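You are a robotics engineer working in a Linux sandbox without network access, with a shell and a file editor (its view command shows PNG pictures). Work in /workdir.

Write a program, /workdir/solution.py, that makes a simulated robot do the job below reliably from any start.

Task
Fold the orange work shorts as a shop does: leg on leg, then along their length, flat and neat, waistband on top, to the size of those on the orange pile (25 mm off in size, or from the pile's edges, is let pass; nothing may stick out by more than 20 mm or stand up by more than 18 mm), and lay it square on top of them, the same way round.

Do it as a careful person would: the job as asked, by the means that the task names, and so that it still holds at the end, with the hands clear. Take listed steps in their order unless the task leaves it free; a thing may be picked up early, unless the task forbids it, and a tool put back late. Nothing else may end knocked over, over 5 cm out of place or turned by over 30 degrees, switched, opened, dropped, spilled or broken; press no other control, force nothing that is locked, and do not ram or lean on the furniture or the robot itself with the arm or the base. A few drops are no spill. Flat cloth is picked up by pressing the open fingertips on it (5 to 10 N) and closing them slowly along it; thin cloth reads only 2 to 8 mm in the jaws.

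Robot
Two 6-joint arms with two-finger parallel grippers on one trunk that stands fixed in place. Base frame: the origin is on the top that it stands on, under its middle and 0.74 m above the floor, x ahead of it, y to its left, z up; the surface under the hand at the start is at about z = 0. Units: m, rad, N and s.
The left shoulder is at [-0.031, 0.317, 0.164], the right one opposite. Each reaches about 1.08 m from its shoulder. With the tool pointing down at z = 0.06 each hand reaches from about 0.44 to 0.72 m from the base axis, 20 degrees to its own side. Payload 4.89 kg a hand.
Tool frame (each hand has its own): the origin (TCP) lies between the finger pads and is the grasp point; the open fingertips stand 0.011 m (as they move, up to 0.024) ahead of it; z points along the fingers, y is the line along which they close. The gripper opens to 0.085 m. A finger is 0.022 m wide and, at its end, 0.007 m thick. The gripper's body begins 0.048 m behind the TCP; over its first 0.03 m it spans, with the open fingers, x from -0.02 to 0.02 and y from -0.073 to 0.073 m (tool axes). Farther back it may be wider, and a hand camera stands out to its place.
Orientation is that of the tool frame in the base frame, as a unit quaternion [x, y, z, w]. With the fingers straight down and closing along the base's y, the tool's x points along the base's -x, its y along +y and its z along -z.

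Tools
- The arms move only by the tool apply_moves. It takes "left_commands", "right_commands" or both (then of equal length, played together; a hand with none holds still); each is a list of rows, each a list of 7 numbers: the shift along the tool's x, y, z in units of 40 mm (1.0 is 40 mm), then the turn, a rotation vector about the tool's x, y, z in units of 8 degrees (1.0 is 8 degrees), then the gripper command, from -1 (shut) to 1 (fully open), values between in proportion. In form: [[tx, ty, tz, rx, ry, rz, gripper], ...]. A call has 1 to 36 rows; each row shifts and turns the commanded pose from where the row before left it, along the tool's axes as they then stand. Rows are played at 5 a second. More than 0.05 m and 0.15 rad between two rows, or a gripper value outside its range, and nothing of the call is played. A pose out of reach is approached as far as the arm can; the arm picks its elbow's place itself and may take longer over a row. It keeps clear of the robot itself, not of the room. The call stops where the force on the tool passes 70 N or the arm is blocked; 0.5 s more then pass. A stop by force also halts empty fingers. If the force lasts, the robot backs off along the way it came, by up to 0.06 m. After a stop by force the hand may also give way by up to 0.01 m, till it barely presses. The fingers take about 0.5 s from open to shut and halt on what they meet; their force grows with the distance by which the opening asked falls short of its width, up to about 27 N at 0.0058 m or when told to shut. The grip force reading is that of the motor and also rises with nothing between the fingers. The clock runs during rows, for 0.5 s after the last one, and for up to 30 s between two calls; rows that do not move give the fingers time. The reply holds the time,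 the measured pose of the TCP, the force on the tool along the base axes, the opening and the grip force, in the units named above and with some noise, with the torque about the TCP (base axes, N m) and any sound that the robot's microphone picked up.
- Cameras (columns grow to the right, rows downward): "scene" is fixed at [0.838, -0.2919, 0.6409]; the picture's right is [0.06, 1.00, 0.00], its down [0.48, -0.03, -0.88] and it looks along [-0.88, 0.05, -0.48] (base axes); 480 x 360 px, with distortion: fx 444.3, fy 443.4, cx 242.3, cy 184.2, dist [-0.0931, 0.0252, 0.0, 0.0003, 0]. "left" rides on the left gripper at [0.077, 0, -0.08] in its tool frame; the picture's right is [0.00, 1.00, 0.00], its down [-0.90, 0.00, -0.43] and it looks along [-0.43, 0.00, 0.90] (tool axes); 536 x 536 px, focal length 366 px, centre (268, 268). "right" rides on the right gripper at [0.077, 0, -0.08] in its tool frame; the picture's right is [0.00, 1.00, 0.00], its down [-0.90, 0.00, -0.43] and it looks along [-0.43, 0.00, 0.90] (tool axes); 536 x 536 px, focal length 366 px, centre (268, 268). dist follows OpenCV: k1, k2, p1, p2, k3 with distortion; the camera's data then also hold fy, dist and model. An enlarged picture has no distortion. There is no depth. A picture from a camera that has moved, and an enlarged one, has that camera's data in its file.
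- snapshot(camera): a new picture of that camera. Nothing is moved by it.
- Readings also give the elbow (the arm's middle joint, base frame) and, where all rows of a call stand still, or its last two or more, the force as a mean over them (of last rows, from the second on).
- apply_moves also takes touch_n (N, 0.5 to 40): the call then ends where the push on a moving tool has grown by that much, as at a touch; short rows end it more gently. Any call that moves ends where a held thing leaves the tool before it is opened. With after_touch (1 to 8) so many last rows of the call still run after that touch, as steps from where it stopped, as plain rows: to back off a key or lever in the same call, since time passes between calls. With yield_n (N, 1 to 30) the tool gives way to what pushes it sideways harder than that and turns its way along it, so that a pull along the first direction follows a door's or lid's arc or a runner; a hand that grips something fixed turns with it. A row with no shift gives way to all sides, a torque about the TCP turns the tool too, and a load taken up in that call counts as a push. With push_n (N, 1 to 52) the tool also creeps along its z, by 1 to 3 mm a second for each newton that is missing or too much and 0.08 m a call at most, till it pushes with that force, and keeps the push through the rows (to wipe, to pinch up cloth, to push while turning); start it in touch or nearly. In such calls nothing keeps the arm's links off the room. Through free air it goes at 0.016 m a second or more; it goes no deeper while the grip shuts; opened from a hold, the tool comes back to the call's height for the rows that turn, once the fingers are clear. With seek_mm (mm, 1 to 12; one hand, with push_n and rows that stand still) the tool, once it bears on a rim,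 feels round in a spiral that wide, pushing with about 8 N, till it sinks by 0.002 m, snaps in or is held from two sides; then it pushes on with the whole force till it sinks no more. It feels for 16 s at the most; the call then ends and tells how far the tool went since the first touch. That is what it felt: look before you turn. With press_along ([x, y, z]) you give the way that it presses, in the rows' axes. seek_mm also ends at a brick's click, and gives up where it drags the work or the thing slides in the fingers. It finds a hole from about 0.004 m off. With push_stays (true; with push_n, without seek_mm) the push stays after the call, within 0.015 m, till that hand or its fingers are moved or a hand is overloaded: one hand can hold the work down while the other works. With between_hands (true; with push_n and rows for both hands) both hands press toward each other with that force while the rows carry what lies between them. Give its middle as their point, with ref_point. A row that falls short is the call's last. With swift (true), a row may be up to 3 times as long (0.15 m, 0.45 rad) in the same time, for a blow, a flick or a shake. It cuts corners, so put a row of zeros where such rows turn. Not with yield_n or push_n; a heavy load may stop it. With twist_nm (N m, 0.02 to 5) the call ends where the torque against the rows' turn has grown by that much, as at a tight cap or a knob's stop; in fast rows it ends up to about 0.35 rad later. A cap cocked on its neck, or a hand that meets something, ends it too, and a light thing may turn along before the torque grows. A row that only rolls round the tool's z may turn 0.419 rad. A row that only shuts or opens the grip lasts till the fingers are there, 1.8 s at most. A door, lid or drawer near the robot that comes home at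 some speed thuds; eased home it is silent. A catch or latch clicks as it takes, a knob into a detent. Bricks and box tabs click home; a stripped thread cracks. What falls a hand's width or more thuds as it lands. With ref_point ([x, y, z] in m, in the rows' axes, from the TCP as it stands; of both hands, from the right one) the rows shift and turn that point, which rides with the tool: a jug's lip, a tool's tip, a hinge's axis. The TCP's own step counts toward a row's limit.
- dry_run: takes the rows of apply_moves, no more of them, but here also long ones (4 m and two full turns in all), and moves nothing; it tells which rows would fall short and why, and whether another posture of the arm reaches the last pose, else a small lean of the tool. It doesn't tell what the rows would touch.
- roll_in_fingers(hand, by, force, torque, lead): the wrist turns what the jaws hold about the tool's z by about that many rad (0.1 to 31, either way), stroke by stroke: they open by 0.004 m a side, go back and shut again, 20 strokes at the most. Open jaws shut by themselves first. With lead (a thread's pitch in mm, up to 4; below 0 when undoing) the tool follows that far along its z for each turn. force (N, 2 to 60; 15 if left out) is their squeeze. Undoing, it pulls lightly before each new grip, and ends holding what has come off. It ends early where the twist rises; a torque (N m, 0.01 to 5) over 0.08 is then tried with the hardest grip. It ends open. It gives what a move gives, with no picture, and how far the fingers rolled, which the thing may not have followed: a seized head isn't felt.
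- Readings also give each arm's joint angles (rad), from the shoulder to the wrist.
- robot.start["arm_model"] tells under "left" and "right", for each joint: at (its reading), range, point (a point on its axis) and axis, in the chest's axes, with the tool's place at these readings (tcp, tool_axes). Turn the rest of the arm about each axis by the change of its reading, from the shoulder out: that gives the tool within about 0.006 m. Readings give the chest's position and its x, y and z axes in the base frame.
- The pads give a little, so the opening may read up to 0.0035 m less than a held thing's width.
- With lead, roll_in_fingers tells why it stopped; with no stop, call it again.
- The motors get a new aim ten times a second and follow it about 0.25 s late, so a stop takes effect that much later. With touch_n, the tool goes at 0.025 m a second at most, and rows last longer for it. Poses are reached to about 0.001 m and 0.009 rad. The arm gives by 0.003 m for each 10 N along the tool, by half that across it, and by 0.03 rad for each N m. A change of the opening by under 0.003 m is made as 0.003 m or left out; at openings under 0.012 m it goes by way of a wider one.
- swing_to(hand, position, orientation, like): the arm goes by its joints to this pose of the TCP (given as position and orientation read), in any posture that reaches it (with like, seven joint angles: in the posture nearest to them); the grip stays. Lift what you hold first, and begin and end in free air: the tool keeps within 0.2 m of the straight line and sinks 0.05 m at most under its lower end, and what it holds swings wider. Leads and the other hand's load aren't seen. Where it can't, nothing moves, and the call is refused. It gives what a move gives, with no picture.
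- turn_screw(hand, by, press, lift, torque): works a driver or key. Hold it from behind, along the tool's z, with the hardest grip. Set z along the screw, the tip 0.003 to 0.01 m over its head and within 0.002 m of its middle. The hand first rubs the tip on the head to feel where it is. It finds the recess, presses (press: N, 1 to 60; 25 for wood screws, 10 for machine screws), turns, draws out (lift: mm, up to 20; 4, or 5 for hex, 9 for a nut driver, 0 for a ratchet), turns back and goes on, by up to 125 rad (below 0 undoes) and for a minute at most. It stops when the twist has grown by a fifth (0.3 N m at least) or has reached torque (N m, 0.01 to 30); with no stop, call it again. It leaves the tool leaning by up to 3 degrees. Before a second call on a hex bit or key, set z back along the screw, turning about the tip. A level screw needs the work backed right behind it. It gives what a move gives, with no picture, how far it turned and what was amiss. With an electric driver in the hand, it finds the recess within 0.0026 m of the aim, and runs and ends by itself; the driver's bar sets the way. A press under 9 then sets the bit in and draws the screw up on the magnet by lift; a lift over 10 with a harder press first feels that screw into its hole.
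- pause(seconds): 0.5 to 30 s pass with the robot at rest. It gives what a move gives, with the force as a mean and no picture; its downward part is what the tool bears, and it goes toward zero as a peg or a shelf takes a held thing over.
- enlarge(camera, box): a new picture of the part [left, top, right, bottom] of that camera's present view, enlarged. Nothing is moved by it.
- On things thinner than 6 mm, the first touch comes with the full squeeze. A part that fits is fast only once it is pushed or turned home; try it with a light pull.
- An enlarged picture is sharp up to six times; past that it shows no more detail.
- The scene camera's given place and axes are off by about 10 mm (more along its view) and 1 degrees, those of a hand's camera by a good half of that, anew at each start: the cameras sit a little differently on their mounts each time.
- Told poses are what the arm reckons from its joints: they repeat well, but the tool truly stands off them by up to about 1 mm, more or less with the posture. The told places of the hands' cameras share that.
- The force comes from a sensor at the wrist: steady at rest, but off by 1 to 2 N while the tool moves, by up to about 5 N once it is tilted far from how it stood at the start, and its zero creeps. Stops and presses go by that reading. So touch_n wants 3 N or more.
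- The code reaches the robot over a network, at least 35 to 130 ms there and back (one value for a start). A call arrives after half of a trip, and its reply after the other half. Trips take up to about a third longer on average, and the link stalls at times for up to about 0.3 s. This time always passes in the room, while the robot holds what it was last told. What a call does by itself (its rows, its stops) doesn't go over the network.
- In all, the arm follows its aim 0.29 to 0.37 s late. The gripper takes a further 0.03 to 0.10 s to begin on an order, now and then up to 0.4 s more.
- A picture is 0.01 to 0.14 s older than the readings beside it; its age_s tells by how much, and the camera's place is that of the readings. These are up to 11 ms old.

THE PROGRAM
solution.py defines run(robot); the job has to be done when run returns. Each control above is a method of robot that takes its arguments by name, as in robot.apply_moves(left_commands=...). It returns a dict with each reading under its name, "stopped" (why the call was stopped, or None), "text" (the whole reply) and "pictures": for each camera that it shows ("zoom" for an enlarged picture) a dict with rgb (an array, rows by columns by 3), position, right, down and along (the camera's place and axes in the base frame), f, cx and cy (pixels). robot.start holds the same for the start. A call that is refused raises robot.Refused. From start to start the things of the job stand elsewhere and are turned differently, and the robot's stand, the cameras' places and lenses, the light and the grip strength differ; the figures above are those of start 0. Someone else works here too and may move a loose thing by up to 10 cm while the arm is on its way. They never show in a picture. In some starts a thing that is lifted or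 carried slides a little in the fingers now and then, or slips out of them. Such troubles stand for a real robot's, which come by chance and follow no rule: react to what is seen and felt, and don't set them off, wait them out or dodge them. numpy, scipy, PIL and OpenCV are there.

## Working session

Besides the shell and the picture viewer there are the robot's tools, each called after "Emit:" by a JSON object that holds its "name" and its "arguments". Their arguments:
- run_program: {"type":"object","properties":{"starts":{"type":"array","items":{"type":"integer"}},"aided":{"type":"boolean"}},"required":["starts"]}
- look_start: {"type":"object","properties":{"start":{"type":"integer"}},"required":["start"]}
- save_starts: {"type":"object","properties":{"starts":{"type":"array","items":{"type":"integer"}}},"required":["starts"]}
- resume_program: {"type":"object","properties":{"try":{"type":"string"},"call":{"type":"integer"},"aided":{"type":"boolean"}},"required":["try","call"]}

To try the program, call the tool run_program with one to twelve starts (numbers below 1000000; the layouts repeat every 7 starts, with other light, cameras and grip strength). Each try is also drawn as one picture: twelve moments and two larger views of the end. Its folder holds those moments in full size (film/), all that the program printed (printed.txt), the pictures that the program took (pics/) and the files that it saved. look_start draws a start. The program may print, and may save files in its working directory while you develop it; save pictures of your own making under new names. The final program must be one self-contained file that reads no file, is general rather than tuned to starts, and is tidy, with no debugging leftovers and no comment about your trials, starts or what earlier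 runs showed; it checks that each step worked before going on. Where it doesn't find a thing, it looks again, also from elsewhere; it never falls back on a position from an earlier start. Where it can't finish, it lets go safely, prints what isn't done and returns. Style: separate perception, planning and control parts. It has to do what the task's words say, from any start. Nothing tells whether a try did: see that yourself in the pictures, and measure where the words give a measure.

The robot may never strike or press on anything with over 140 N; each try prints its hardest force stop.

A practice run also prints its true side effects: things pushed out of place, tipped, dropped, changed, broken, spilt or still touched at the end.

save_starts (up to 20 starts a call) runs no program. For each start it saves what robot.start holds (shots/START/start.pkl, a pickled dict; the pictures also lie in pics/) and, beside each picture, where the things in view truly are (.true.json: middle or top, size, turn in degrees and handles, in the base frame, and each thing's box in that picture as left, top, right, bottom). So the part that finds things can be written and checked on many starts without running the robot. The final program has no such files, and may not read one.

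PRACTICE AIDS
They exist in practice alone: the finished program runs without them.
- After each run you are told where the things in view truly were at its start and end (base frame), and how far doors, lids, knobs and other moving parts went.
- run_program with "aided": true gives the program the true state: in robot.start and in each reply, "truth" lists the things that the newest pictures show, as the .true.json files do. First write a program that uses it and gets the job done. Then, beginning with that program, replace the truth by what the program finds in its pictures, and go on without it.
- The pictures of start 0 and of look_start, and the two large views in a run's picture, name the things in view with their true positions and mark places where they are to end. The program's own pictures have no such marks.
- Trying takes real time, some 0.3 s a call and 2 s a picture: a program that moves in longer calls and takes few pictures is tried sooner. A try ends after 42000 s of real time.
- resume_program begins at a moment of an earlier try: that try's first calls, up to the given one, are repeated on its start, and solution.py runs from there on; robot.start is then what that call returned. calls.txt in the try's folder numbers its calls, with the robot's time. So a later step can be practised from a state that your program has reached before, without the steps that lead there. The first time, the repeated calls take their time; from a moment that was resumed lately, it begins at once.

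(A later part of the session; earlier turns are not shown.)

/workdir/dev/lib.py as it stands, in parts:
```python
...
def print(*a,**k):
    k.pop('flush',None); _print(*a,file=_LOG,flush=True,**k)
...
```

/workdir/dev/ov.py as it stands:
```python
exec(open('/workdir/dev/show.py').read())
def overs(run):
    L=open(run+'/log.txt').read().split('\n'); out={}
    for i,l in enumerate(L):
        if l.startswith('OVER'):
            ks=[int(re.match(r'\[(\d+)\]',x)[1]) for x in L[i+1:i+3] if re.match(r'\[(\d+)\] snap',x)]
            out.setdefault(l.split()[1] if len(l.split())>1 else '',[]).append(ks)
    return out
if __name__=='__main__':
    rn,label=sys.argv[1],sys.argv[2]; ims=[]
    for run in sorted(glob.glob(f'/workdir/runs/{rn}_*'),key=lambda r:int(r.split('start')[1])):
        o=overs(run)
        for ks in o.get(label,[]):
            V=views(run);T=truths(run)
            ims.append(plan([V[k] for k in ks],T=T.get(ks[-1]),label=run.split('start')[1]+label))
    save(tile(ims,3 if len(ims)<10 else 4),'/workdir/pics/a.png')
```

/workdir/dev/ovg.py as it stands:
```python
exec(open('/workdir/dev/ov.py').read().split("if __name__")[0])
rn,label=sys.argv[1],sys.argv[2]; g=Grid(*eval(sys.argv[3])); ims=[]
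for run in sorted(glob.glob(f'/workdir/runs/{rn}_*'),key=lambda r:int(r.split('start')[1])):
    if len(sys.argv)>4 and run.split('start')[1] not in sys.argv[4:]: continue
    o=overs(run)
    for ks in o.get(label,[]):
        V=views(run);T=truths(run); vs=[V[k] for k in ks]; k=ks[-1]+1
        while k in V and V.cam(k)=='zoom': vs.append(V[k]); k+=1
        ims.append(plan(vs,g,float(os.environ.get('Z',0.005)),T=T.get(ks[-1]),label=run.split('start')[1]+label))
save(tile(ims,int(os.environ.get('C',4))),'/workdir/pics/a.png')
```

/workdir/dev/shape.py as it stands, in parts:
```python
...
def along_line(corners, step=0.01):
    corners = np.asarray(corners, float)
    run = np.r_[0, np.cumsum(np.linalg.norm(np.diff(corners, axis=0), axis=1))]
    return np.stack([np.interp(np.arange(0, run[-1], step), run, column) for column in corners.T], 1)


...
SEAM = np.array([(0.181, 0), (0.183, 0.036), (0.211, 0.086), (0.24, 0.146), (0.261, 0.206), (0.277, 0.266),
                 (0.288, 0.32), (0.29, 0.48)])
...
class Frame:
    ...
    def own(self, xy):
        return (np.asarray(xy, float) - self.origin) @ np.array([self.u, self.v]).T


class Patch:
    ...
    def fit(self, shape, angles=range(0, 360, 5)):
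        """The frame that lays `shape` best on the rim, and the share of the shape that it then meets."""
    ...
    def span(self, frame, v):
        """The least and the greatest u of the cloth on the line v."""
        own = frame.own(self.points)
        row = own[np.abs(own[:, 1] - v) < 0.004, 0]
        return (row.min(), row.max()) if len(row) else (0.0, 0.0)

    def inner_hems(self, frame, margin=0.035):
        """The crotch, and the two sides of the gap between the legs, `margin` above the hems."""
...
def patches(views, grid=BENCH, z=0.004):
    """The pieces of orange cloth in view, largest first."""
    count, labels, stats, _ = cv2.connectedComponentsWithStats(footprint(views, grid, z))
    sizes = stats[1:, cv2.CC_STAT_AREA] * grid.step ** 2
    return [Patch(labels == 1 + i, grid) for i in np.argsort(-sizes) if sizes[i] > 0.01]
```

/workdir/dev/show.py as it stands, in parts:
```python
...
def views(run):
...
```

View /workdir/pics/a.png

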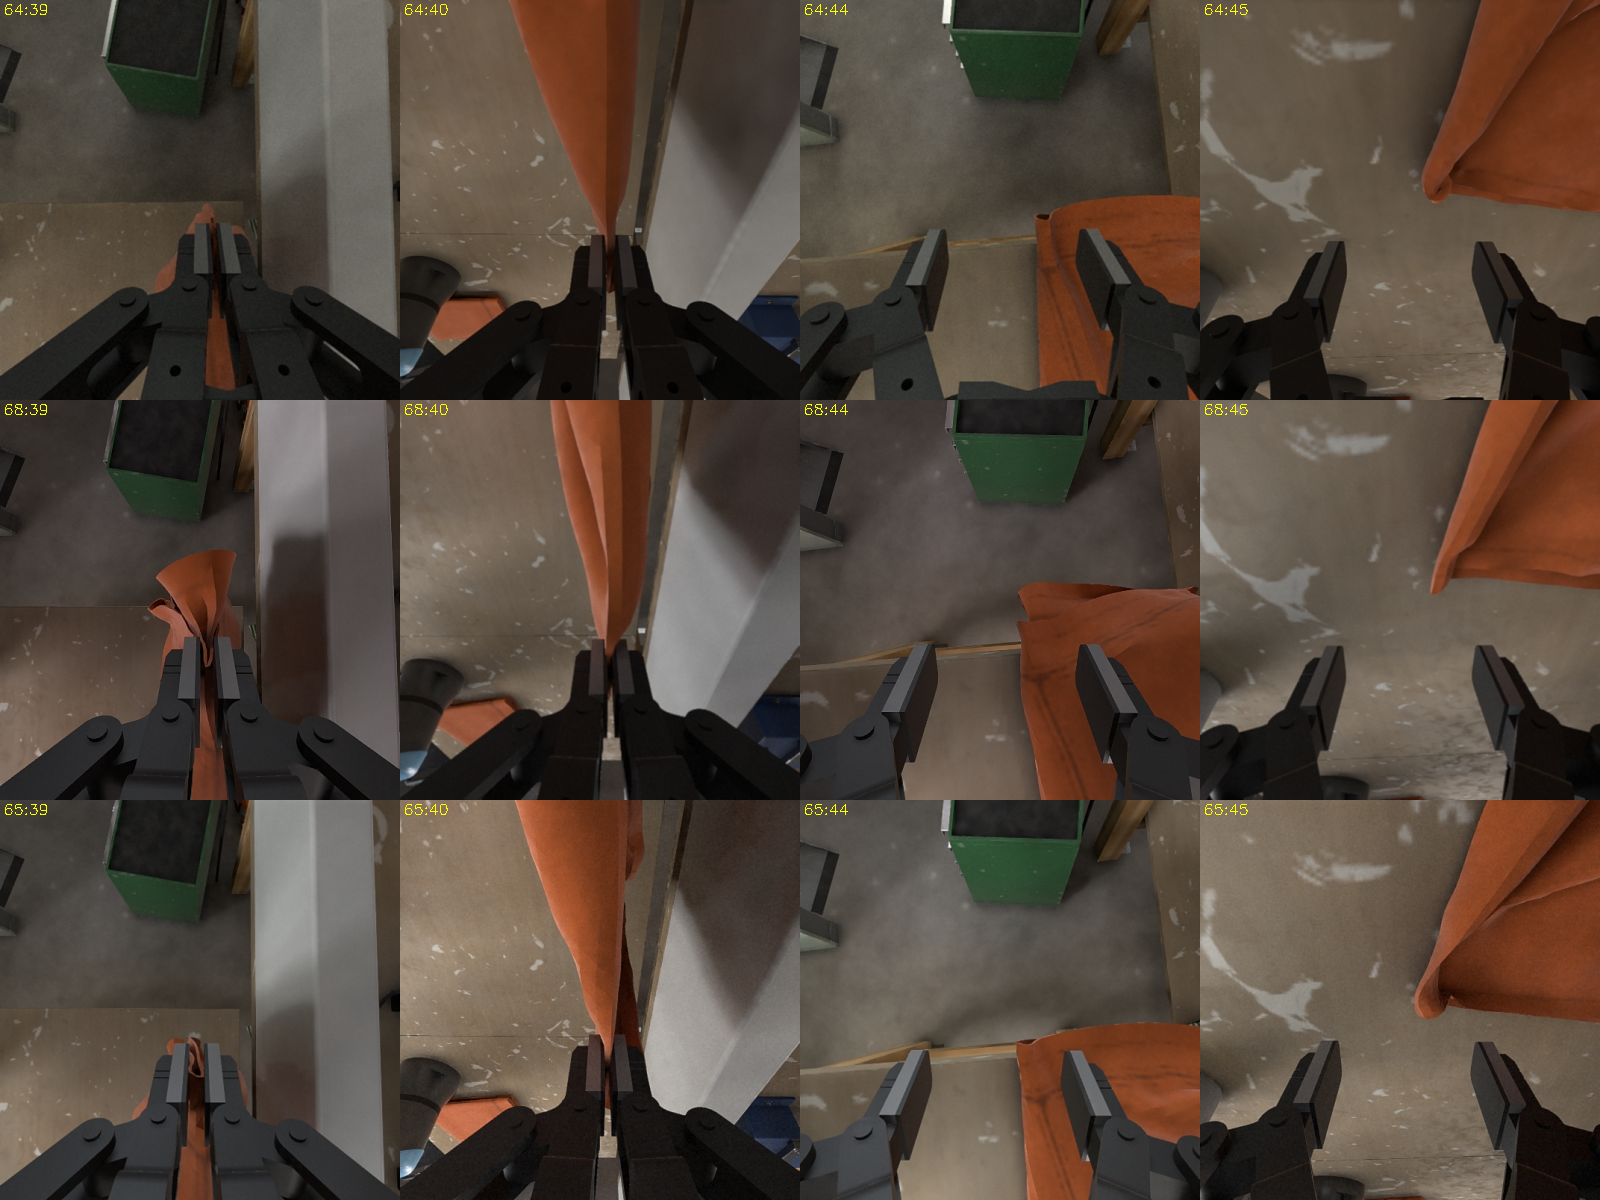

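```bash
cd /workdir; cat dev/e8.py; grep -h OVER runs/013_*/log.txt | sort | uniq -c; python3 dev/ovg.py 013 half "0.05,0.6,-0.36,0.2,0.0015"; cp pics/a.png pics/b.png;  python3 dev/ovg.py 013 packet "0.05,0.6,-0.45,0.2,0.0015"
```

```text
def waist(robot):
    C = robot.corners(); W = C[2:, :2]; W = W[np.argsort(-W[:, 1])]
    along = unit(W[1] - W[0]); inward = left_of(along); inward *= np.sign(inward @ (np.array(robot.truth['centre'][:2]) - W[0]))
    return W, along, inward
def spread(job):
    a = job.arms; robot = job.robot
    W, along, inward = waist(robot); log('WAIST', W.ravel(), np.linalg.norm(W[0] - W[1]))
    if np.linalg.norm(W[0] - W[1]) < 0.28: return
    spots = {h: (W[i] + SIDE[h] * along * 0.022 + 0.012 * inward, yaw_near(bearing(SIDE[h] * along), h)) for i, h in enumerate(HANDS)}
    if not job.pinch(spots, 0.05): return
    half = np.linalg.norm(W[0] - W[1]) / 2 - 0.022
    a.move(chain({h: pose(z=0.1) for h in HANDS}, {h: pose((0.45, SIDE[h] * half), 0.53, -90 * SIDE[h]) for h in HANDS}), 0.4)
    half = (job.stretch(0.39) - 0.008) / 2; job.shake(HANDS); job.scene('WW')
    end = {h: pose((0.11, SIDE[h] * half - 0.01), 0.018, lean=(-8, 10 * SIDE[h])) for h in HANDS}
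    a.move(chain(pair(0.55, -0.01, 0.51, half), pair(0.555, -0.01, 0.455, half), pair(0.33, -0.01, 0.26, half), end), 0.3, then={h: job.release_rows() for h in HANDS})
    return True
def valley(job, views, k):
    a = job.arms; robot = job.robot
    W, along, v = waist(robot); mid = W.mean(0); P = blob_points(footprint(views)); u = -along
    def hems(P): return [far_tip(P, unit(v + s * u))[0] for s in (1, -1)]
    H = hems(P); log('FLAT W', W.ravel(), 'H', np.ravel(H), 'uv', [((p - mid) @ u, (p - mid) @ v) for p in H])
    if min(abs((p - mid) @ u) for p in H) < 0.2: return
    if k >= 4:
        spots = {h: H[i] - 0.045 * v - SIDE[h] * 0.04 * u for i, h in enumerate(HANDS)}
        need = {h: np.clip(0.305 - abs((H[i] - mid) @ u), 0, 0.05) for i, h in enumerate(HANDS)}
        a.move({h: pose(spots[h], 0.06, -90 * SIDE[h], (21, 0), 0.0) for h in HANDS}, 0.5,
               then={h: [pose(z=0.03), pose(z=0.01), pose(z=0.001), pose()] + [pose(spots[h] + SIDE[h] * u * need[h] * t) for t in (0.33, 0.66, 1, 1)] + [pose(z=0.03), pose(z=0.07)] for h in HANDS})
        H = hems(blob_points(footprint(job.overview(False, 'spread')))); log('SPREAD', [((p - mid) @ u, (p - mid) @ v) for p in H])
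    gap = 0.05 if k % 2 else 0.04; bite = gap / 2 + 0.006
    start = {'right': W[1] + 0.022 * v + 0.006 * u, 'left': H[1] - 0.03 * v + 0.01 * u}
    goal = {'right': W[0] + 0.022 * v - (bite - 0.005) * u, 'left': H[0] - 0.03 * v - (bite - 0.005) * u}
    lean = {'right': (-17, 0), 'left': (17, 0)}
    via = {'right': [pose((0.22, -0.2), 0.3, 150)], 'left': [pose((0.47, 0.1), 0.35, -20)]}
    if not job.pinch({'right': (start['right'], 180 + bearing(v)), 'left': (start['left'], bearing(v))}, gap, 0, via, lean): return
    paths = {}
    for h in HANDS:
        r = np.linalg.norm(goal[h] - start[h]) / 2
        paths[h] = [pose(start[h] + (goal[h] - start[h]) * (1 - np.cos(t)) / 2, 0.012 + 0.85 * r * np.sin(t), lean=(lean[h][0] * 1.2, 12 * t / np.pi)) for t in np.linspace(0, np.pi, 9)[1:]]
    a.move(paths, 0.25, then=REST); job.scene('folded')
    sweep = (k // 2) % 2
    a.play({h: [pose(z=0.01, gap=0.025), pose(gap=0.05), pose()] + ([pose(goal[h] + u * d) for d in (0.02, 0.04, 0.06)] if sweep else []) + [pose(z=0.04), pose(z=0.08)] for h in HANDS})
    return {'right': [pose((0.22, 0.1), 0.3)], 'left': [pose((0.47, 0.3), 0.3)]}
def mountain(job, views, k):
    a = job.arms; robot = job.robot
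    W, along, v = waist(robot); mid = W.mean(0); P = blob_points(footprint(views)); u = -along
    Q = np.c_[(P - mid) @ u, (P - mid) @ v]; band = Q[np.abs(Q[:, 1] - 0.44) < 0.006][:, 0]
    if not ((band > 0).any() and (band < 0).any()): return
    lo, hi = band[band < 0].max(), band[band > 0].min(); log('NOTCH', lo, hi)
    spot = mid + 0.44 * v + (lo + hi) / 2 * u; lean = {'right': (-22, 0), 'left': (17, 0)}
    via = {'right': [pose((0.22, -0.1), 0.3, 150)], 'left': [pose((0.47, 0.1), 0.35, -20)]}
    job.pinch({'left': (spot, bearing(v))}, OPEN, 0, via, lean)
    a.play({'left': [pose(z=0.006, gap=0.015), pose(z=0.03), pose(z=0.05, gap=0.07)]})
    if not job.pinch({'right': (mid + 0.025 * v, 180 + bearing(v)), 'left': (spot, bearing(v))}, 0.06, 0, {'right': via['right'], 'left': [pose()]}, lean): return
    xs = {h: a.aim[h][0] for h in HANDS}
    def bar(y, z): return {h: pose((xs[h] + (0.008 if h == 'left' else 0), y), z) for h in HANDS}
    a.move(chain(bar(0.0, 0.2), bar(0.03, 0.34), bar(0.16, 0.33)), 0.3, then=REST); job.scene('mountain')
    a.move(chain(bar(0.165, 0.27), bar(0.01, 0.16), bar(-0.14, 0.016)), 0.25, then={h: job.release_rows(0.006) for h in HANDS})
    return {'right': [pose((0.22, -0.14), 0.3)], 'left': [pose((0.47, -0.05), 0.3)]}
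def cross(job, views, flip):
    a = job.arms; robot = job.robot; C = robot.corners(); N = np.array(robot.truth['neck'][:2]); W = C[2:, :2].mean(0)
    u = unit(W - N); v = -left_of(u); P = blob_points(footprint(views, z=0.008)); Q = np.c_[(P - N) @ u, (P - N) @ v]
    near = Q[(Q[:, 1] > 0.03) & (Q[:, 1] < 0.25)]; rows = np.round(near[:, 1] / 0.02).astype(int)
    edge = np.array([(r * 0.02, near[rows == r, 0].min()) for r in np.unique(rows)]); slope = np.polyfit(edge[:, 0], edge[:, 1], 1)[0]
    v = unit(v + slope * u); u = left_of(v); Q = np.c_[(P - N) @ u, (P - N) @ v]
    band = Q[np.abs(Q[:, 1] - 0.265) < 0.01][:, 0]
    log('HALF dW', C[2] - C[3], 'dH', C[0] - C[1], 'CW', np.linalg.norm(W - N), 'size', np.ptp(Q, axis=0), 'band', band.min(), band.max(), 'top', robot.truth['top_z'])
    ends = [N + 0.272 * v + (band.min() + 0.03) * u, N + 0.272 * v + (band.max() - 0.03) * u]; half = np.linalg.norm(ends[1] - ends[0]) / 2
    if half < 0.08: return
    s = 1 if (ends[1] - ends[0]) @ (1, 1) > 0 else -1
    angle = bearing(s * u); centre = np.mean(ends, 0)
    def bar(xy, z, angle): return {h: pose(np.array(xy) + SIDE[h] * half * heading(angle), z, angle - 180 if h == 'left' else angle) for h in HANDS}
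    b = bar(centre, 0, angle)
    if not job.pinch({h: (b[h][:2], b[h][3]) for h in HANDS}, 0.06, 0.001): return
    turn = 10; legs = -s * left_of(heading(turn)); d = -legs if flip else legs; end = np.array([0.325, -0.035]) + 0.17 * d
    a.move(chain(bar(centre, 0.15, angle), bar(centre, 0.33, angle), bar(end - 0.3 * d, 0.33, turn)), 0.3, then=REST); job.scene('cross')
    a.move(chain(bar(end - 0.29 * d, 0.27, turn), bar(end - 0.14 * d, 0.16, turn), bar(end, 0.02, turn)), 0.25, then={h: job.release_rows(0.01, 0.06) for h in HANDS})
    return d, s * heading(turn)
def transfer(job, views, d, seam, variant):
    a = job.arms; robot = job.robot; pile = robot.pile
    P = blob_points(footprint(views, z=0.012)); U, D = P @ seam, P @ d
    log('PACKET', np.ptp(U), np.ptp(D), 'top', robot.truth['top_z'])
    E = heading(pile['yaw'] + 90); S = -left_of(E); PF = np.array(pile['centre'][:2]) - 0.135 * E - 0.154 * S
    u0 = 0.245 if variant == 3 else 0.135
    spot = (U.min() + u0) * seam + (D[np.abs(U - U.min() - u0) < 0.015].max() - 0.015) * d; goal = PF + u0 * S + 0.02 * E
    a.move({'left': pose((0.36, 0.42), 0.35)}, 0.6)
    turn = wrap(bearing(S) - bearing(seam)); yaw = bearing(seam); yaw = -90 - turn + wrap(bearing(S) + 90)
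    if yaw > 200 or yaw < -100: log('yaw', yaw)
    if not job.pinch({'right': (spot, yaw)}, 0.06, 0.002, {'right': [pose(z=0.3, yaw=yaw)]}): return
    if variant < 2:
        h = (0.10, 0.17)[variant]; L = (0.19, 0.14)[variant]; corner = goal + (0.42 - goal[0]) / E[0] * E; path = []
        axle = spot - 0.2 * d; way = unit(corner - axle); a0 = bearing(way); a1 = a0 + wrap(bearing(-E) - a0)
        def at(axle, angle, z, L): return pose(axle + L * heading(angle), z, yaw + wrap(angle - bearing(d)))
        path = [at(axle + 0.1 * way, a0, h, L), at(corner - 0.06 * way, a0, h, L)]
        path += [at(corner - 0.06 * way * (1 - t) ** 2 - 0.06 * E * t * t, a0 + (a1 - a0) * t, h + 0.02 * t, L) for t in (0.25, 0.5, 0.75, 1)]
        a.move({'right': path}, 0.25, then={'right': [pose()]}); job.scene('carry'); job.look('right')
        a.move({'right': [pose(goal + 0.5 * h * E, h + 0.02), pose(goal, 0.05)]}, 0.2, then={'right': job.release_rows(0.042, 0.06)})
    else:
        w, L = (E, 0.27) if variant == 2 else (unit(0.125 * E - 0.115 * S), 0.36)
        back = -d if variant == 2 else unit(-0.125 * d - 0.115 * seam); tilt = 0 if variant == 2 else -35
        a.move({'right': [pose(spot + 0.1 * back, 0.15), pose(spot + 0.2 * back, L + 0.08, lean=tilt * seam), pose((0.42, -0.4), L + 0.1, yaw + turn / 2, tilt * heading(bearing(seam) + turn / 2)),
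                          pose(goal + (L + 0.01) * w, L + 0.07, yaw + turn, tilt * S)]}, 0.3, then={'right': [pose()] * 2}); job.scene('carry'); job.look('left')
        a.move({'right': [pose(goal + L * w, L + 0.02), pose(goal + L / 2 * w, L / 2 + 0.06), pose(goal, 0.05, lean=(0, 0))]}, 0.2, then={'right': job.release_rows(0.042, 0.06)})
    a.move({'right': [pose(z=0.25), pose((0.2, -0.62), 0.47, -90, (0, 0), OPEN)]}, 0.5, then={'right': [pose()]}); log('OVER pile'); job.zooms(job.look('right')); job.scene('end')
    log('END', robot.truth)
def run(robot):
    robot = Spy(robot); job = Job(robot); a = job.arms; k = start_no() % 12
    job.survey()
    if not to_waistband(job, (0.16, -0.13), 0.003, 90): return
    job.overview(False, 'HH')
    if not spread(job): return
    views = job.overview(True, 'flat', x=0.32, via={h: [pose((0.2, 0.17 * SIDE[h]), 0.25)] for h in HANDS})
    via = (valley if k < 9 else mountain)(job, views, k)
    if not via: return
    views = job.overview(True, 'half', 0.1 if k < 9 else 0, via=via)
    variant = (k + k // 4) % 4
    got = cross(job, views, variant >= 2)
    if not got: return
    views = job.overview(True, 'packet', -0.05, via={h: [pose(z=0.3)] for h in HANDS})
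    transfer(job, views, *got, variant)
     11 OVER HH
      9 OVER flat
      7 OVER half
      7 OVER packet
      7 OVER pile
      4 OVER spread
```

View /workdir/pics/b.png

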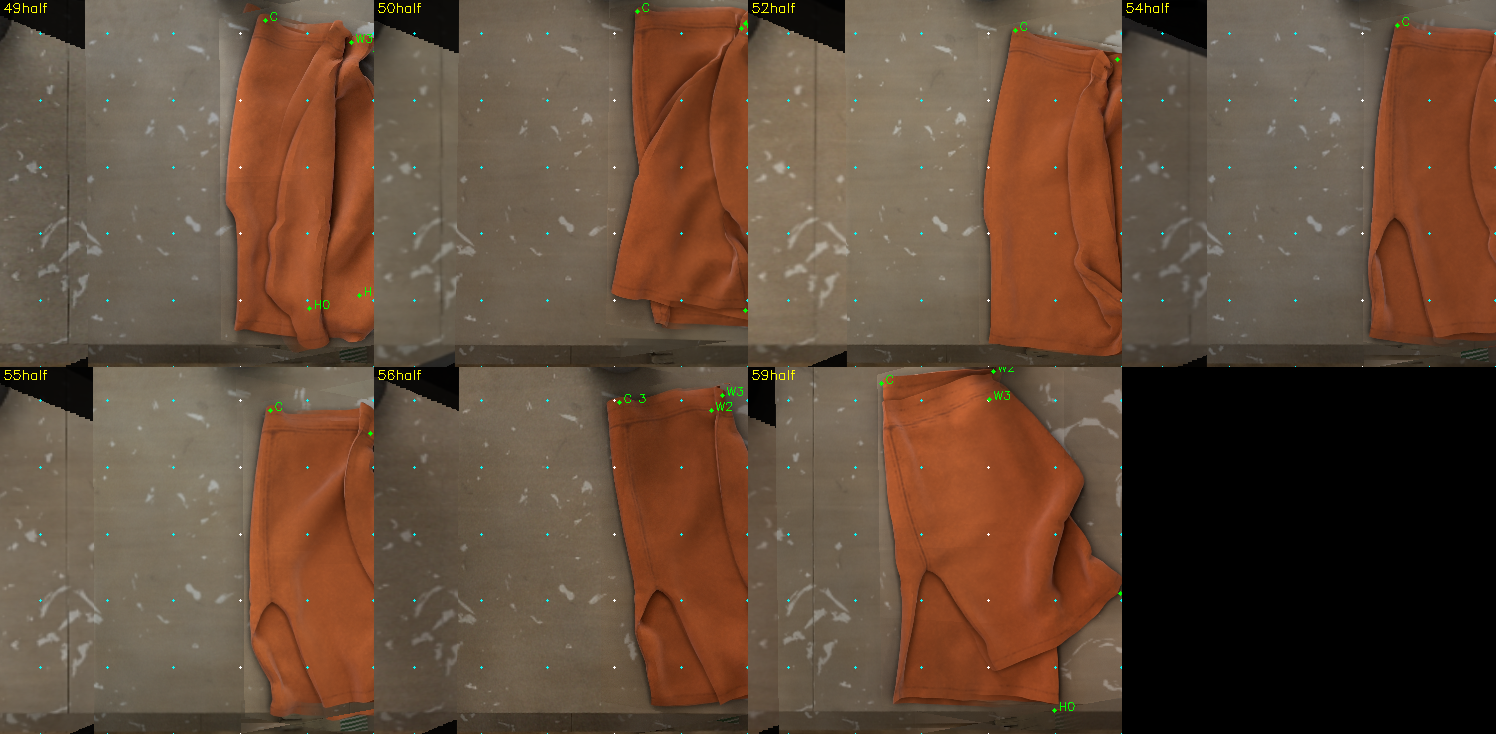

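View /workdir/pics/a.png

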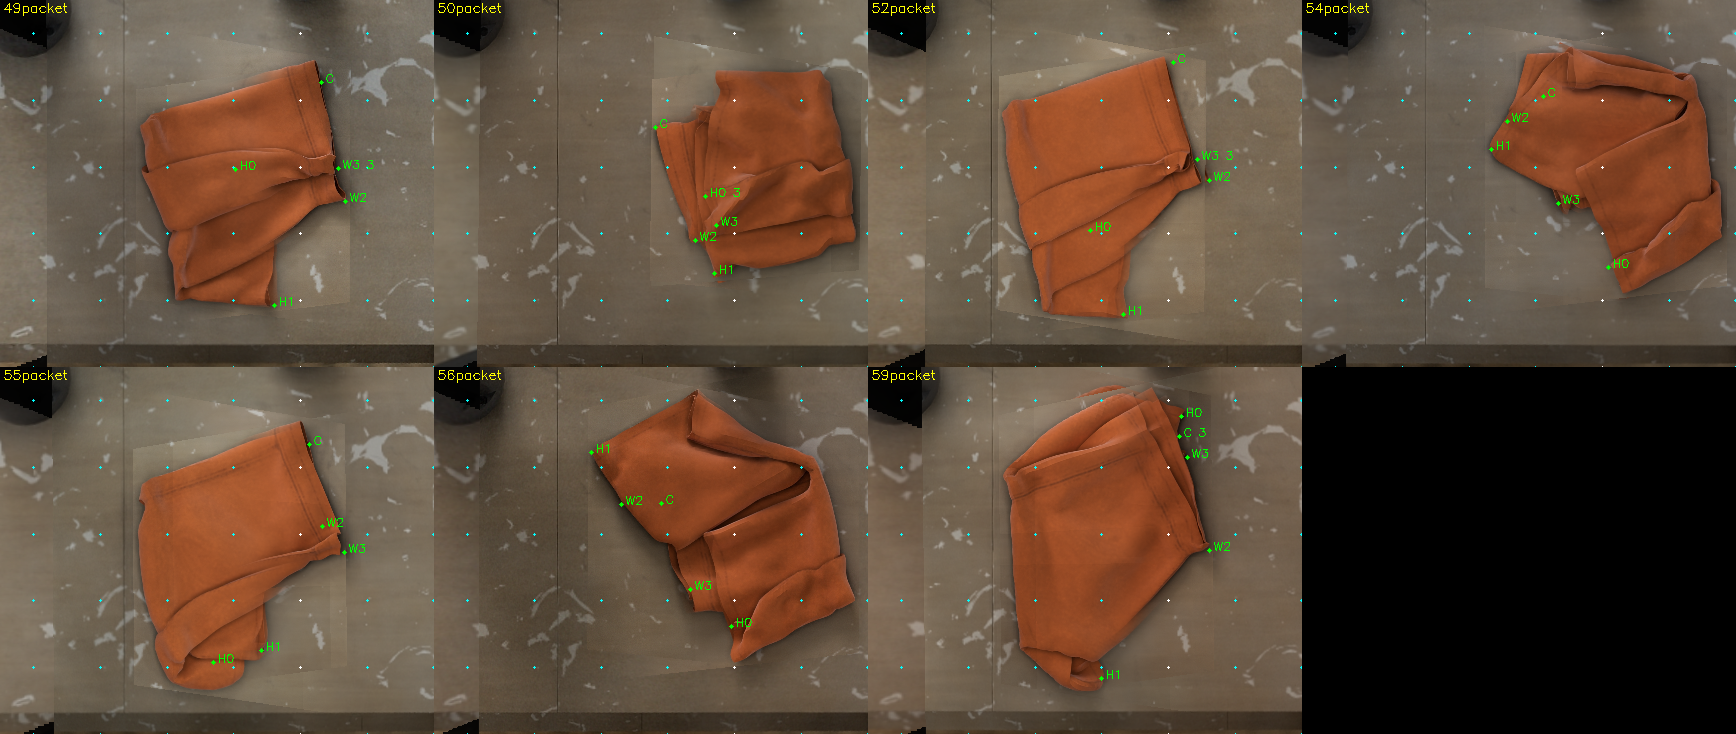

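```bash
cd /workdir; cat dev/t9.py dev/fake2.py dev/kin.py; grep -hE 'meet|out of reach' runs/015_*/log.txt | cut -c1-330 | head; grep -h -B1 -A3 'meet' runs/015_start71/calls.txt | head
```

```text
exec(open('/workdir/dev/fake2.py').read())
for f in ('shape','job','stagea',os.environ.get('E','e9')): exec(open(f'/workdir/dev/{f}.py').read())
r=Fake(0); r.state['text']=''; r.state['stopped']=None
for h in HANDS: r.start['pictures'].setdefault(h,r.start['pictures']['scene'])
mount_errors=lambda v:{h:np.zeros(6) for h in HANDS}; mount_errors.info=[0]
pickle.dump=lambda *a:0
tips=iter([((0.42,-0.18),(0,-1),0),((0.42,0.14),(0,1),3)])
Job.tip=lambda s,*a,**k:[np.array(v) if i<2 else v for i,v in enumerate(next(tips))]
Job.zooms=lambda *a:0
_st=Job.stretch; Job.stretch=lambda s,most,force=5:_st(s,most-0.05)
HALF=np.r_[[(0,0)],SEAM,[(0.045,0.48),(0,0.29)]]
M=[None]
def footprint(views,grid=BENCH,z=0):
    m=np.zeros(grid.x.shape,np.uint8)
    for p in (M[0] if grid is not TABLE else [PF[0].at(PILE_SHAPE)]): cv2.fillPoly(m,[grid.cells(p).round().astype(np.int32)],1)
    return m
def pf(c,th): F=Frame((0,0),th+180); return Frame(np.array(c)-F.at((0.1535,0.134)),th+180)
PF=[pf(eval(os.environ.get('P','[0.207,-0.688]')),float(os.environ.get('Y',6)))]
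_sh=shove
def shove(job,start,goal,*a,**k): print('SHOVE'); _sh(job,start,goal,*a,**k); PF[0]=pf(*goal)
_ov=Job.overview
def ov(s,z=False,label='',*a,**kw):
    if label=='HH': F=Frame((0.47,0),180); M[0]=[F.at(HALF),F.at(HALF*(-1,1))]
    if label=='flat': F=Frame((0.085,0),0); M[0]=[F.at(HALF),F.at(HALF*(-1,1))]
    if label=='half': M[0]=[Frame((0.325,0.57),-100).at(HALF)]
    return _ov(s,z,label,*a,**kw)
Job.overview=ov
def keep(s,r):
    if s.truth is None: s.truth=dict(centre=[0.3,0,0],neck=[0.47,0,0],own_corners=[[0.42,0.14,0]]*4,top_z=0)
Spy.keep=keep
run(r)
import sys,pickle,os
for f in ('head','dbg','move','see','kin'): exec(open(f'/workdir/dev/{f}.py').read())
_src=open('/workdir/dev/fake.py').read(); exec(_src[_src.index('class Fake'):].replace("print('   q',*(s.q[h].round(2) for h in cmd),'  !!!! '+str(bad) if bad else '')","bad={k:v for k,v in bad.items() if 'dq' not in k}; bad and print('  !!!! '+str(bad))").replace("s.state[h+'_finger_gap']=round(0.0425*(r[6]+1),4)","s.state[h+'_finger_gap']=max(0.003,round(0.0425*(r[6]+1),4))"))
Fake.start_text=''

_pg=pair_gap
def who(B,C):
    D=np.linalg.norm(B[:,None,:3]-C[None,:,:3],axis=2)-B[:,None,3]-C[None,:,3]; i,j=np.unravel_index(D.argmin(),D.shape); return i,j,B[i].round(2),C[j].round(2),D.min().round(3)
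def pair_gap(B,C):
    g=_pg(B,C)
    if g<0.02 and len(B)==len(C) and os.environ.get('WHO'): print('   who',*who(B,C))
    return g
class Chain:
    """Forward and inverse kinematics of one arm, from the robot's own arm model."""
    def __init__(s, start, hand):
        m=start['arm_model'][hand]; use=[0,1,3,4,5,6]
        C=np.array(start['chest axes'],float).T; o=np.array(start['chest position'],float)
        s.q0=np.array(m['at'])[use]; s.lim=np.array(m['range'])[use]
        s.pt=np.array(m['point'])[use]@C.T+o; s.ax=np.array(m['axis'])[use]@C.T
        s.ax/=np.linalg.norm(s.ax,axis=1)[:,None]
        s.tcp=C@m['tcp']+o; s.R0=Rot.from_matrix(C@np.array(m['tool_axes']).T).as_matrix()
        s.K=[np.array([[0,-a[2],a[1]],[a[2],0,-a[0]],[-a[1],a[0],0]]) for a in s.ax]
    def fk(s,q):
        R=np.eye(3); t=np.zeros(3); P=[];A=[]
        for i in range(6):
            P.append(R@s.pt[i]+t); A.append(R@s.ax[i]); d=q[i]-s.q0[i]; K=s.K[i]
            r=np.eye(3)+np.sin(d)*K+(1-np.cos(d))*K@K
            t=t+R@(s.pt[i]-r@s.pt[i]); R=R@r
        return R@s.tcp+t, R@s.R0, np.array(P), np.array(A)
    def ik(s,p,R,q,n=30):
        q=np.array(q,float)
        for _ in range(n):
            x,Q,P,A=s.fk(q); e=np.r_[p-x,0.3*cv2.Rodrigues(R@Q.T)[0].ravel()]
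            if np.linalg.norm(e)<3e-4: break
            J=np.vstack([np.cross(A,x-P).T,0.3*A.T])
            d=J.T@np.linalg.solve(J@J.T+1e-4*np.eye(6),e)
            q=np.clip(q+d*min(1,0.3/np.abs(d).max()),s.lim[:,0],s.lim[:,1])
        return q,np.linalg.norm(e)
    def balls(s,q):
        x,R,P,A=s.fk(q); out=[]
        def cap(a,b,r,n): out.extend(np.r_[a+(b-a)*t,r] for t in np.linspace(0,1,n))
        side=(P[1]-P[0])/np.linalg.norm(P[1]-P[0])
        cap(P[0]-[0,0,0.09],P[0],0.075,2); cap(P[0],P[1],0.05,3)
        cap(P[1],P[2],0.058,7); cap(P[2]+0.02*side,P[2]-0.131*side,0.065,3); cap(P[2]-0.131*side,P[3],0.048,8)
        cap(P[3]-0.01*side,P[4],0.055,3); cap(P[4],P[5],0.055,3); cap(P[5]-0.01*R[:,2],x-0.13*R[:,2],0.052,3)
        for l in ([0,0,-0.1,0.04],[0,0,-0.055,0.025],[0,0,-0.01,0.013],[0.077,0,-0.09,0.03],[0,0.05,-0.05,0.025],[0,-0.05,-0.05,0.025]):
            out.append(np.r_[x+R@l[:3],l[3]])
        return np.array(out)
def joints(reading,h): return np.array(reading[h+'_joint angles'])[[0,1,3,4,5,6]]
def room_gap(B):
    B=B[5:]
    dx=np.maximum(0.58-B[:,0],B[:,0]-0.66).clip(0); dz=(B[:,2]-0.28).clip(0)
    return dict(wall=(np.hypot(dx,dz)-B[:,3]).min(), table=(B[:,2]-B[:,3]).min()+0.012, pole=(np.hypot(B[:,0],B[:,1])-0.018-B[:,3]).min(), bracket=(np.linalg.norm((np.abs(B[:,:3]-[-0.02,0,0.06])-[0.098,0.03,0.045]).clip(0),axis=1)-B[:,3]).min())
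def pair_gap(B,C): return (np.linalg.norm(B[:,None,:3]-C[None,:,:3],axis=2)-B[:,None,3]-C[None,:,3]).min()
def self_gap(B): return pair_gap(B[:12],B[29:])
[37] t=63.3 (24 rows 4.6s, real 63) | l [ 0.168 -0.041  0.025] F[-0.2, -0.1, 7.6] g55.7 | r [0.524 0.042 0.017] F[1.9, 0.7, 3.3] g85.1  right hand out of reach, approached as far as the arm can: row 18 (row 18: the arm would meet the other arm; short by 0.002 m and 0.052 rad)
[38] t=64.8 (17 rows 1.5s, real 43) | l [ 0.17  -0.039  0.058] F[0.3, -0.2, 0.4] g0.0 | r [0.525 0.041 0.027] F[0.8, -2.2, 12.3] g38.4  right hand out of reach, approached as far as the arm can: row 1 (row 1: the arm would meet the other arm; short by 0.035 m and 0.052 rad)
[37] t=63.7 (24 rows 3.2s, real 22) | l [ 0.197 -0.041  0.045] F[-1.6, 0.1, 1.1] g55.2 | r [ 0.513 -0.002  0.035] F[-0.6, -0.7, -0.4] g84.7  left hand out of reach, approached as far as the arm can: row 10 (row 10: the arm would meet the other arm; short by 0.011 m and 0.0 rad)
[38] t=65.4 (18 rows 1.7s, real 29) | l [ 0.199 -0.042  0.067] F[-0.6, 0.0, 0.1] g0.0 | r [0.517 0.003 0.048] F[-0.4, -0.6, -1.4] g0.0  right hand out of reach, approached as far as the arm can: row 1 (row 1: the arm would meet the other arm; short by 0.012 m and 0.052 rad)
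```

```bash
cd /workdir; head -20 runs/015_start63/log.txt | cut -c1-170; cat > /tmp/f.py <<'E'
exec(open('/workdir/dev/ov.py').read().split("if __name__")[0]); exec(open('/workdir/dev/shape.py').read())
np.set_printoptions(precision=3,suppress=True,linewidth=200)
BODY=along_line(np.r_[SEAM[6::-1]*(-1,1),SEAM[:7]])
for run in sorted(glob.glob('/workdir/runs/015_*'))+sorted(glob.glob('/workdir/runs/013_*')):
    for ks in overs(run).get('flat',[]):
        V=views(run); p=patches([V[k] for k in ks])[0]; F,s=p.fit(BODY,range(-30,31,5)); h=p.inner_hems(F)
        print(run[-2:],round(s,2),F.origin,round(F.angle,1),'crotch',F.own(h[0]) if h else None,*[np.array(p.span(F,v)) for v in (0.025,0.15,0.22,0.28,0.34,0.40)])
E
python3 /tmp/f.py
```

```text
[1] t=1.1 (2 rows 1.1s, real 4) | l [ 0.387 -0.031  0.421] F[-0.2, 0.0, 0.1] g85.3 | r [ 0.456 -0.618  0.421] F[0.0, 0.3, -0.2] g85.3  
[2] t=3.2 (7 rows 2.1s, real 7) | l [0.35  0.2   0.301] F[0.0, -0.3, -0.1] g85.3 | r [ 0.25  -0.62   0.481] F[0.2, 0.9, 0.1] g85.3  
[3] snap left H [[0.02, -0.175, 0.001], [0.109, -0.068, 0.002]] W [[0.053, -0.143, 0.029], [0.187, -0.122, 0.002]] C [0.156, -0.108, 0.002] top 0.094
[4] snap right H [[0.02, -0.175, 0.001], [0.109, -0.068, 0.002]] W [[0.053, -0.143, 0.029], [0.187, -0.122, 0.002]] C [0.156, -0.108, 0.002] top 0.094
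[5] t=5.4 (7 rows 2.2s, real 8) | l [0.33  0.22  0.251] F[-0.3, 0.0, -0.1] g85.3 | r [ 0.361 -0.301  0.27 ] F[-0.6, -0.3, 0.0] g85.3  
[6] snap left H [[0.02, -0.175, 0.001], [0.109, -0.068, 0.002]] W [[0.053, -0.143, 0.029], [0.187, -0.122, 0.002]] C [0.156, -0.108, 0.002] top 0.094
[7] snap right H [[0.02, -0.175, 0.001], [0.109, -0.068, 0.002]] W [[0.053, -0.143, 0.029], [0.187, -0.122, 0.002]] C [0.156, -0.108, 0.002] top 0.094
[8] t=7.6 (7 rows 2.2s, real 7) | l [0.33  0.222 0.501] F[-0.6, -0.4, -0.2] g85.3 | r [ 0.33  -0.221  0.501] F[-0.3, -0.4, -0.1] g85.3  
[9] snap left H [[0.02, -0.175, 0.001], [0.109, -0.068, 0.002]] W [[0.053, -0.143, 0.029], [0.187, -0.122, 0.002]] C [0.156, -0.108, 0.002] top 0.094
[10] snap right H [[0.02, -0.175, 0.001], [0.109, -0.068, 0.002]] W [[0.053, -0.143, 0.029], [0.187, -0.122, 0.002]] C [0.156, -0.108, 0.002] top 0.094
calib 216
[11] t=12.0 (15 rows 4.4s, real 116) | l [0.33  0.222 0.501] F[-0.4, 0.0, 0.1] g85.3 | r [ 0.162 -0.13   0.028] F[-0.3, -0.1, 2.7] g30.7  
[12] t=16.6 (19 rows 4.6s, real 215) | l [ 0.36  -0.001  0.361] F[-0.1, 0.1, 0.9] g85.3 | r [ 0.41  -0.559  0.222] F[0.3, 0.6, -0.9] g7.3  
[13] snap left H [[0.391, -0.368, 0.001], [0.43, -0.179, 0.01]] W [[0.463, -0.471, 0.052], [0.438, -0.538, 0.182]] C [0.435, -0.535, 0.203] top 0.231
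TIP [ 0.427 -0.187] -99 H1 0.013
[14] t=20.8 (14 rows 4.2s, real 213) | l [ 0.424 -0.213  0.026] F[-1.0, 0.3, 5.2] g6.0 | r [ 0.41  -0.559  0.222] F[-0.2, 0.6, -0.9] g7.3  
[15] t=26.0 (23 rows 5.2s, real 249) | l [0.376 0.699 0.261] F[-0.8, -1.2, -1.2] g3.6 | r [ 0.36  -0.     0.362] F[0.1, -0.8, 0.4] g85.3  
[16] snap right H [[0.356, 0.108, 0.015], [0.381, 0.728, 0.252]] W [[0.286, 0.432, 0.003], [0.273, 0.232, 0.001]] C [0.414, 0.343, 0.015] top 0.264
TIP [0.353 0.109] 97 H0 0.015
[17] t=29.7 (14 rows 3.7s, real 161) | l [0.376 0.699 0.261] F[-0.2, -0.9, -1.4] g3.6 | r [0.351 0.134 0.026] F[-0.5, -0.4, 5.7] g8.3  
60 0.88 [ 0.112 -0.049] 9.4 crotch [0.007 0.269] [-0.185  0.182] [-0.239  0.24 ] [-0.257  0.26 ] [-0.281  0.267] [-0.284  0.28 ] [-0.265  0.266]
61 0.7 [ 0.101 -0.006] 1.0 crotch [-0.003  0.285] [-0.18   0.182] [-0.239  0.229] [-0.264  0.238] [-0.267  0.237] [-0.282  0.242] [-0.277  0.259]
62 0.51 [0.121 0.02 ] -5.0 crotch [-0.    0.25] [-0.17   0.024] [-0.252  0.246] [-0.268  0.262] [-0.281  0.282] [-0.283  0.295] [-0.28   0.274]
63 0.76 [0.132 0.047] -10.6 crotch [-0.008  0.256] [-0.181  0.184] [-0.239  0.239] [-0.26   0.254] [-0.266  0.284] [-0.273  0.304] [-0.26   0.218]
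64 0.9 [0.089 0.001] -2.2 crotch [0.004 0.281] [-0.184  0.182] [-0.247  0.241] [-0.267  0.268] [-0.271  0.274] [-0.286  0.294] [-0.292  0.303]
65 0.77 [ 0.097 -0.004] -0.1 crotch [0.001 0.285] [-0.182  0.182] [-0.241  0.233] [-0.263  0.255] [-0.271  0.263] [-0.285  0.277] [-0.295  0.283]
67 0.64 [ 0.104 -0.012] 0.5 crotch [-0.006  0.28 ] [-0.176  0.182] [-0.241  0.227] [-0.262  0.252] [-0.27  0.26] [-0.285  0.269] [-0.283  0.251]
68 0.87 [ 0.087 -0.007] 1.5 crotch [0.007 0.281] [-0.184  0.184] [-0.245  0.241] [-0.263  0.263] [-0.269  0.274] [-0.284  0.292] [-0.288  0.298]
69 0.69 [ 0.109 -0.01 ] 2.0 crotch [0.008 0.28 ] [-0.181  0.183] [-0.242  0.229] [-0.26  0.23] [-0.26   0.224] [-0.278  0.248] [-0.282  0.256]
70 0.65 [0.109 0.022] -5.2 crotch [-0.     0.258] [-0.17   0.055] [-0.245  0.243] [-0.265  0.264] [-0.281  0.285] [-0.288  0.291] [-0.289  0.272]
71 0.71 [ 0.15  -0.076] 15.5 crotch [0.009 0.261] [-0.13   0.183] [-0.239  0.238] [-0.267  0.256] [-0.279  0.266] [-0.299  0.28 ] [-0.134  0.281]
49 0.7 [0.101 0.03 ] -10.4 crotch [0.003 0.26 ] [-0.178  0.181] [-0.241  0.23 ] [-0.26   0.249] [-0.265  0.267] [-0.271  0.279] [-0.26   0.252]
50 0.64 [ 0.075 -0.009] -2.7 crotch [0.007 0.281] [-0.18   0.181] [-0.214  0.241] [-0.211  0.262] [-0.206  0.261] [-0.197  0.266] [-0.2    0.269]
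52 0.77 [0.098 0.038] -11.6 crotch [0.003 0.271] [-0.18   0.193] [-0.24   0.232] [-0.258  0.259] [-0.26  0.28] [-0.269  0.287] [-0.288  0.272]
53 0.54 [0.122 0.044] -14.9 crotch [0.004 0.245] [-0.183  0.18 ] [-0.23  0.24] [-0.232  0.275] [-0.226  0.295] [-0.223  0.313] [-0.204  0.168]
54 0.8 [0.088 0.016] -9.2 crotch [0.006 0.275] [-0.184  0.183] [-0.242  0.24 ] [-0.258  0.263] [-0.259  0.264] [-0.271  0.262] [-0.26   0.305]
55 0.67 [0.089 0.016] -5.0 crotch [0.003 0.281] [-0.173  0.191] [-0.242  0.23 ] [-0.262  0.253] [-0.268  0.272] [-0.282  0.271] [-0.278  0.279]
56 0.9 [ 0.08  -0.008] 2.1 crotch [0.004 0.284] [-0.191  0.183] [-0.244  0.241] [-0.264  0.26 ] [-0.27  0.27] [-0.286  0.288] [-0.272  0.29 ]
58 0.7 [ 0.075 -0.031] -3.7 crotch [0.009 0.279] [-0.176  0.185] [-0.21   0.237] [-0.215  0.264] [-0.216  0.273] [-0.214  0.291] [-0.21   0.301]
59 0.89 [ 0.071 -0.017] 0.6 crotch [0.004 0.283] [-0.179  0.189] [-0.244  0.242] [-0.263  0.265] [-0.27   0.272] [-0.286  0.28 ] [-0.293  0.273]
```

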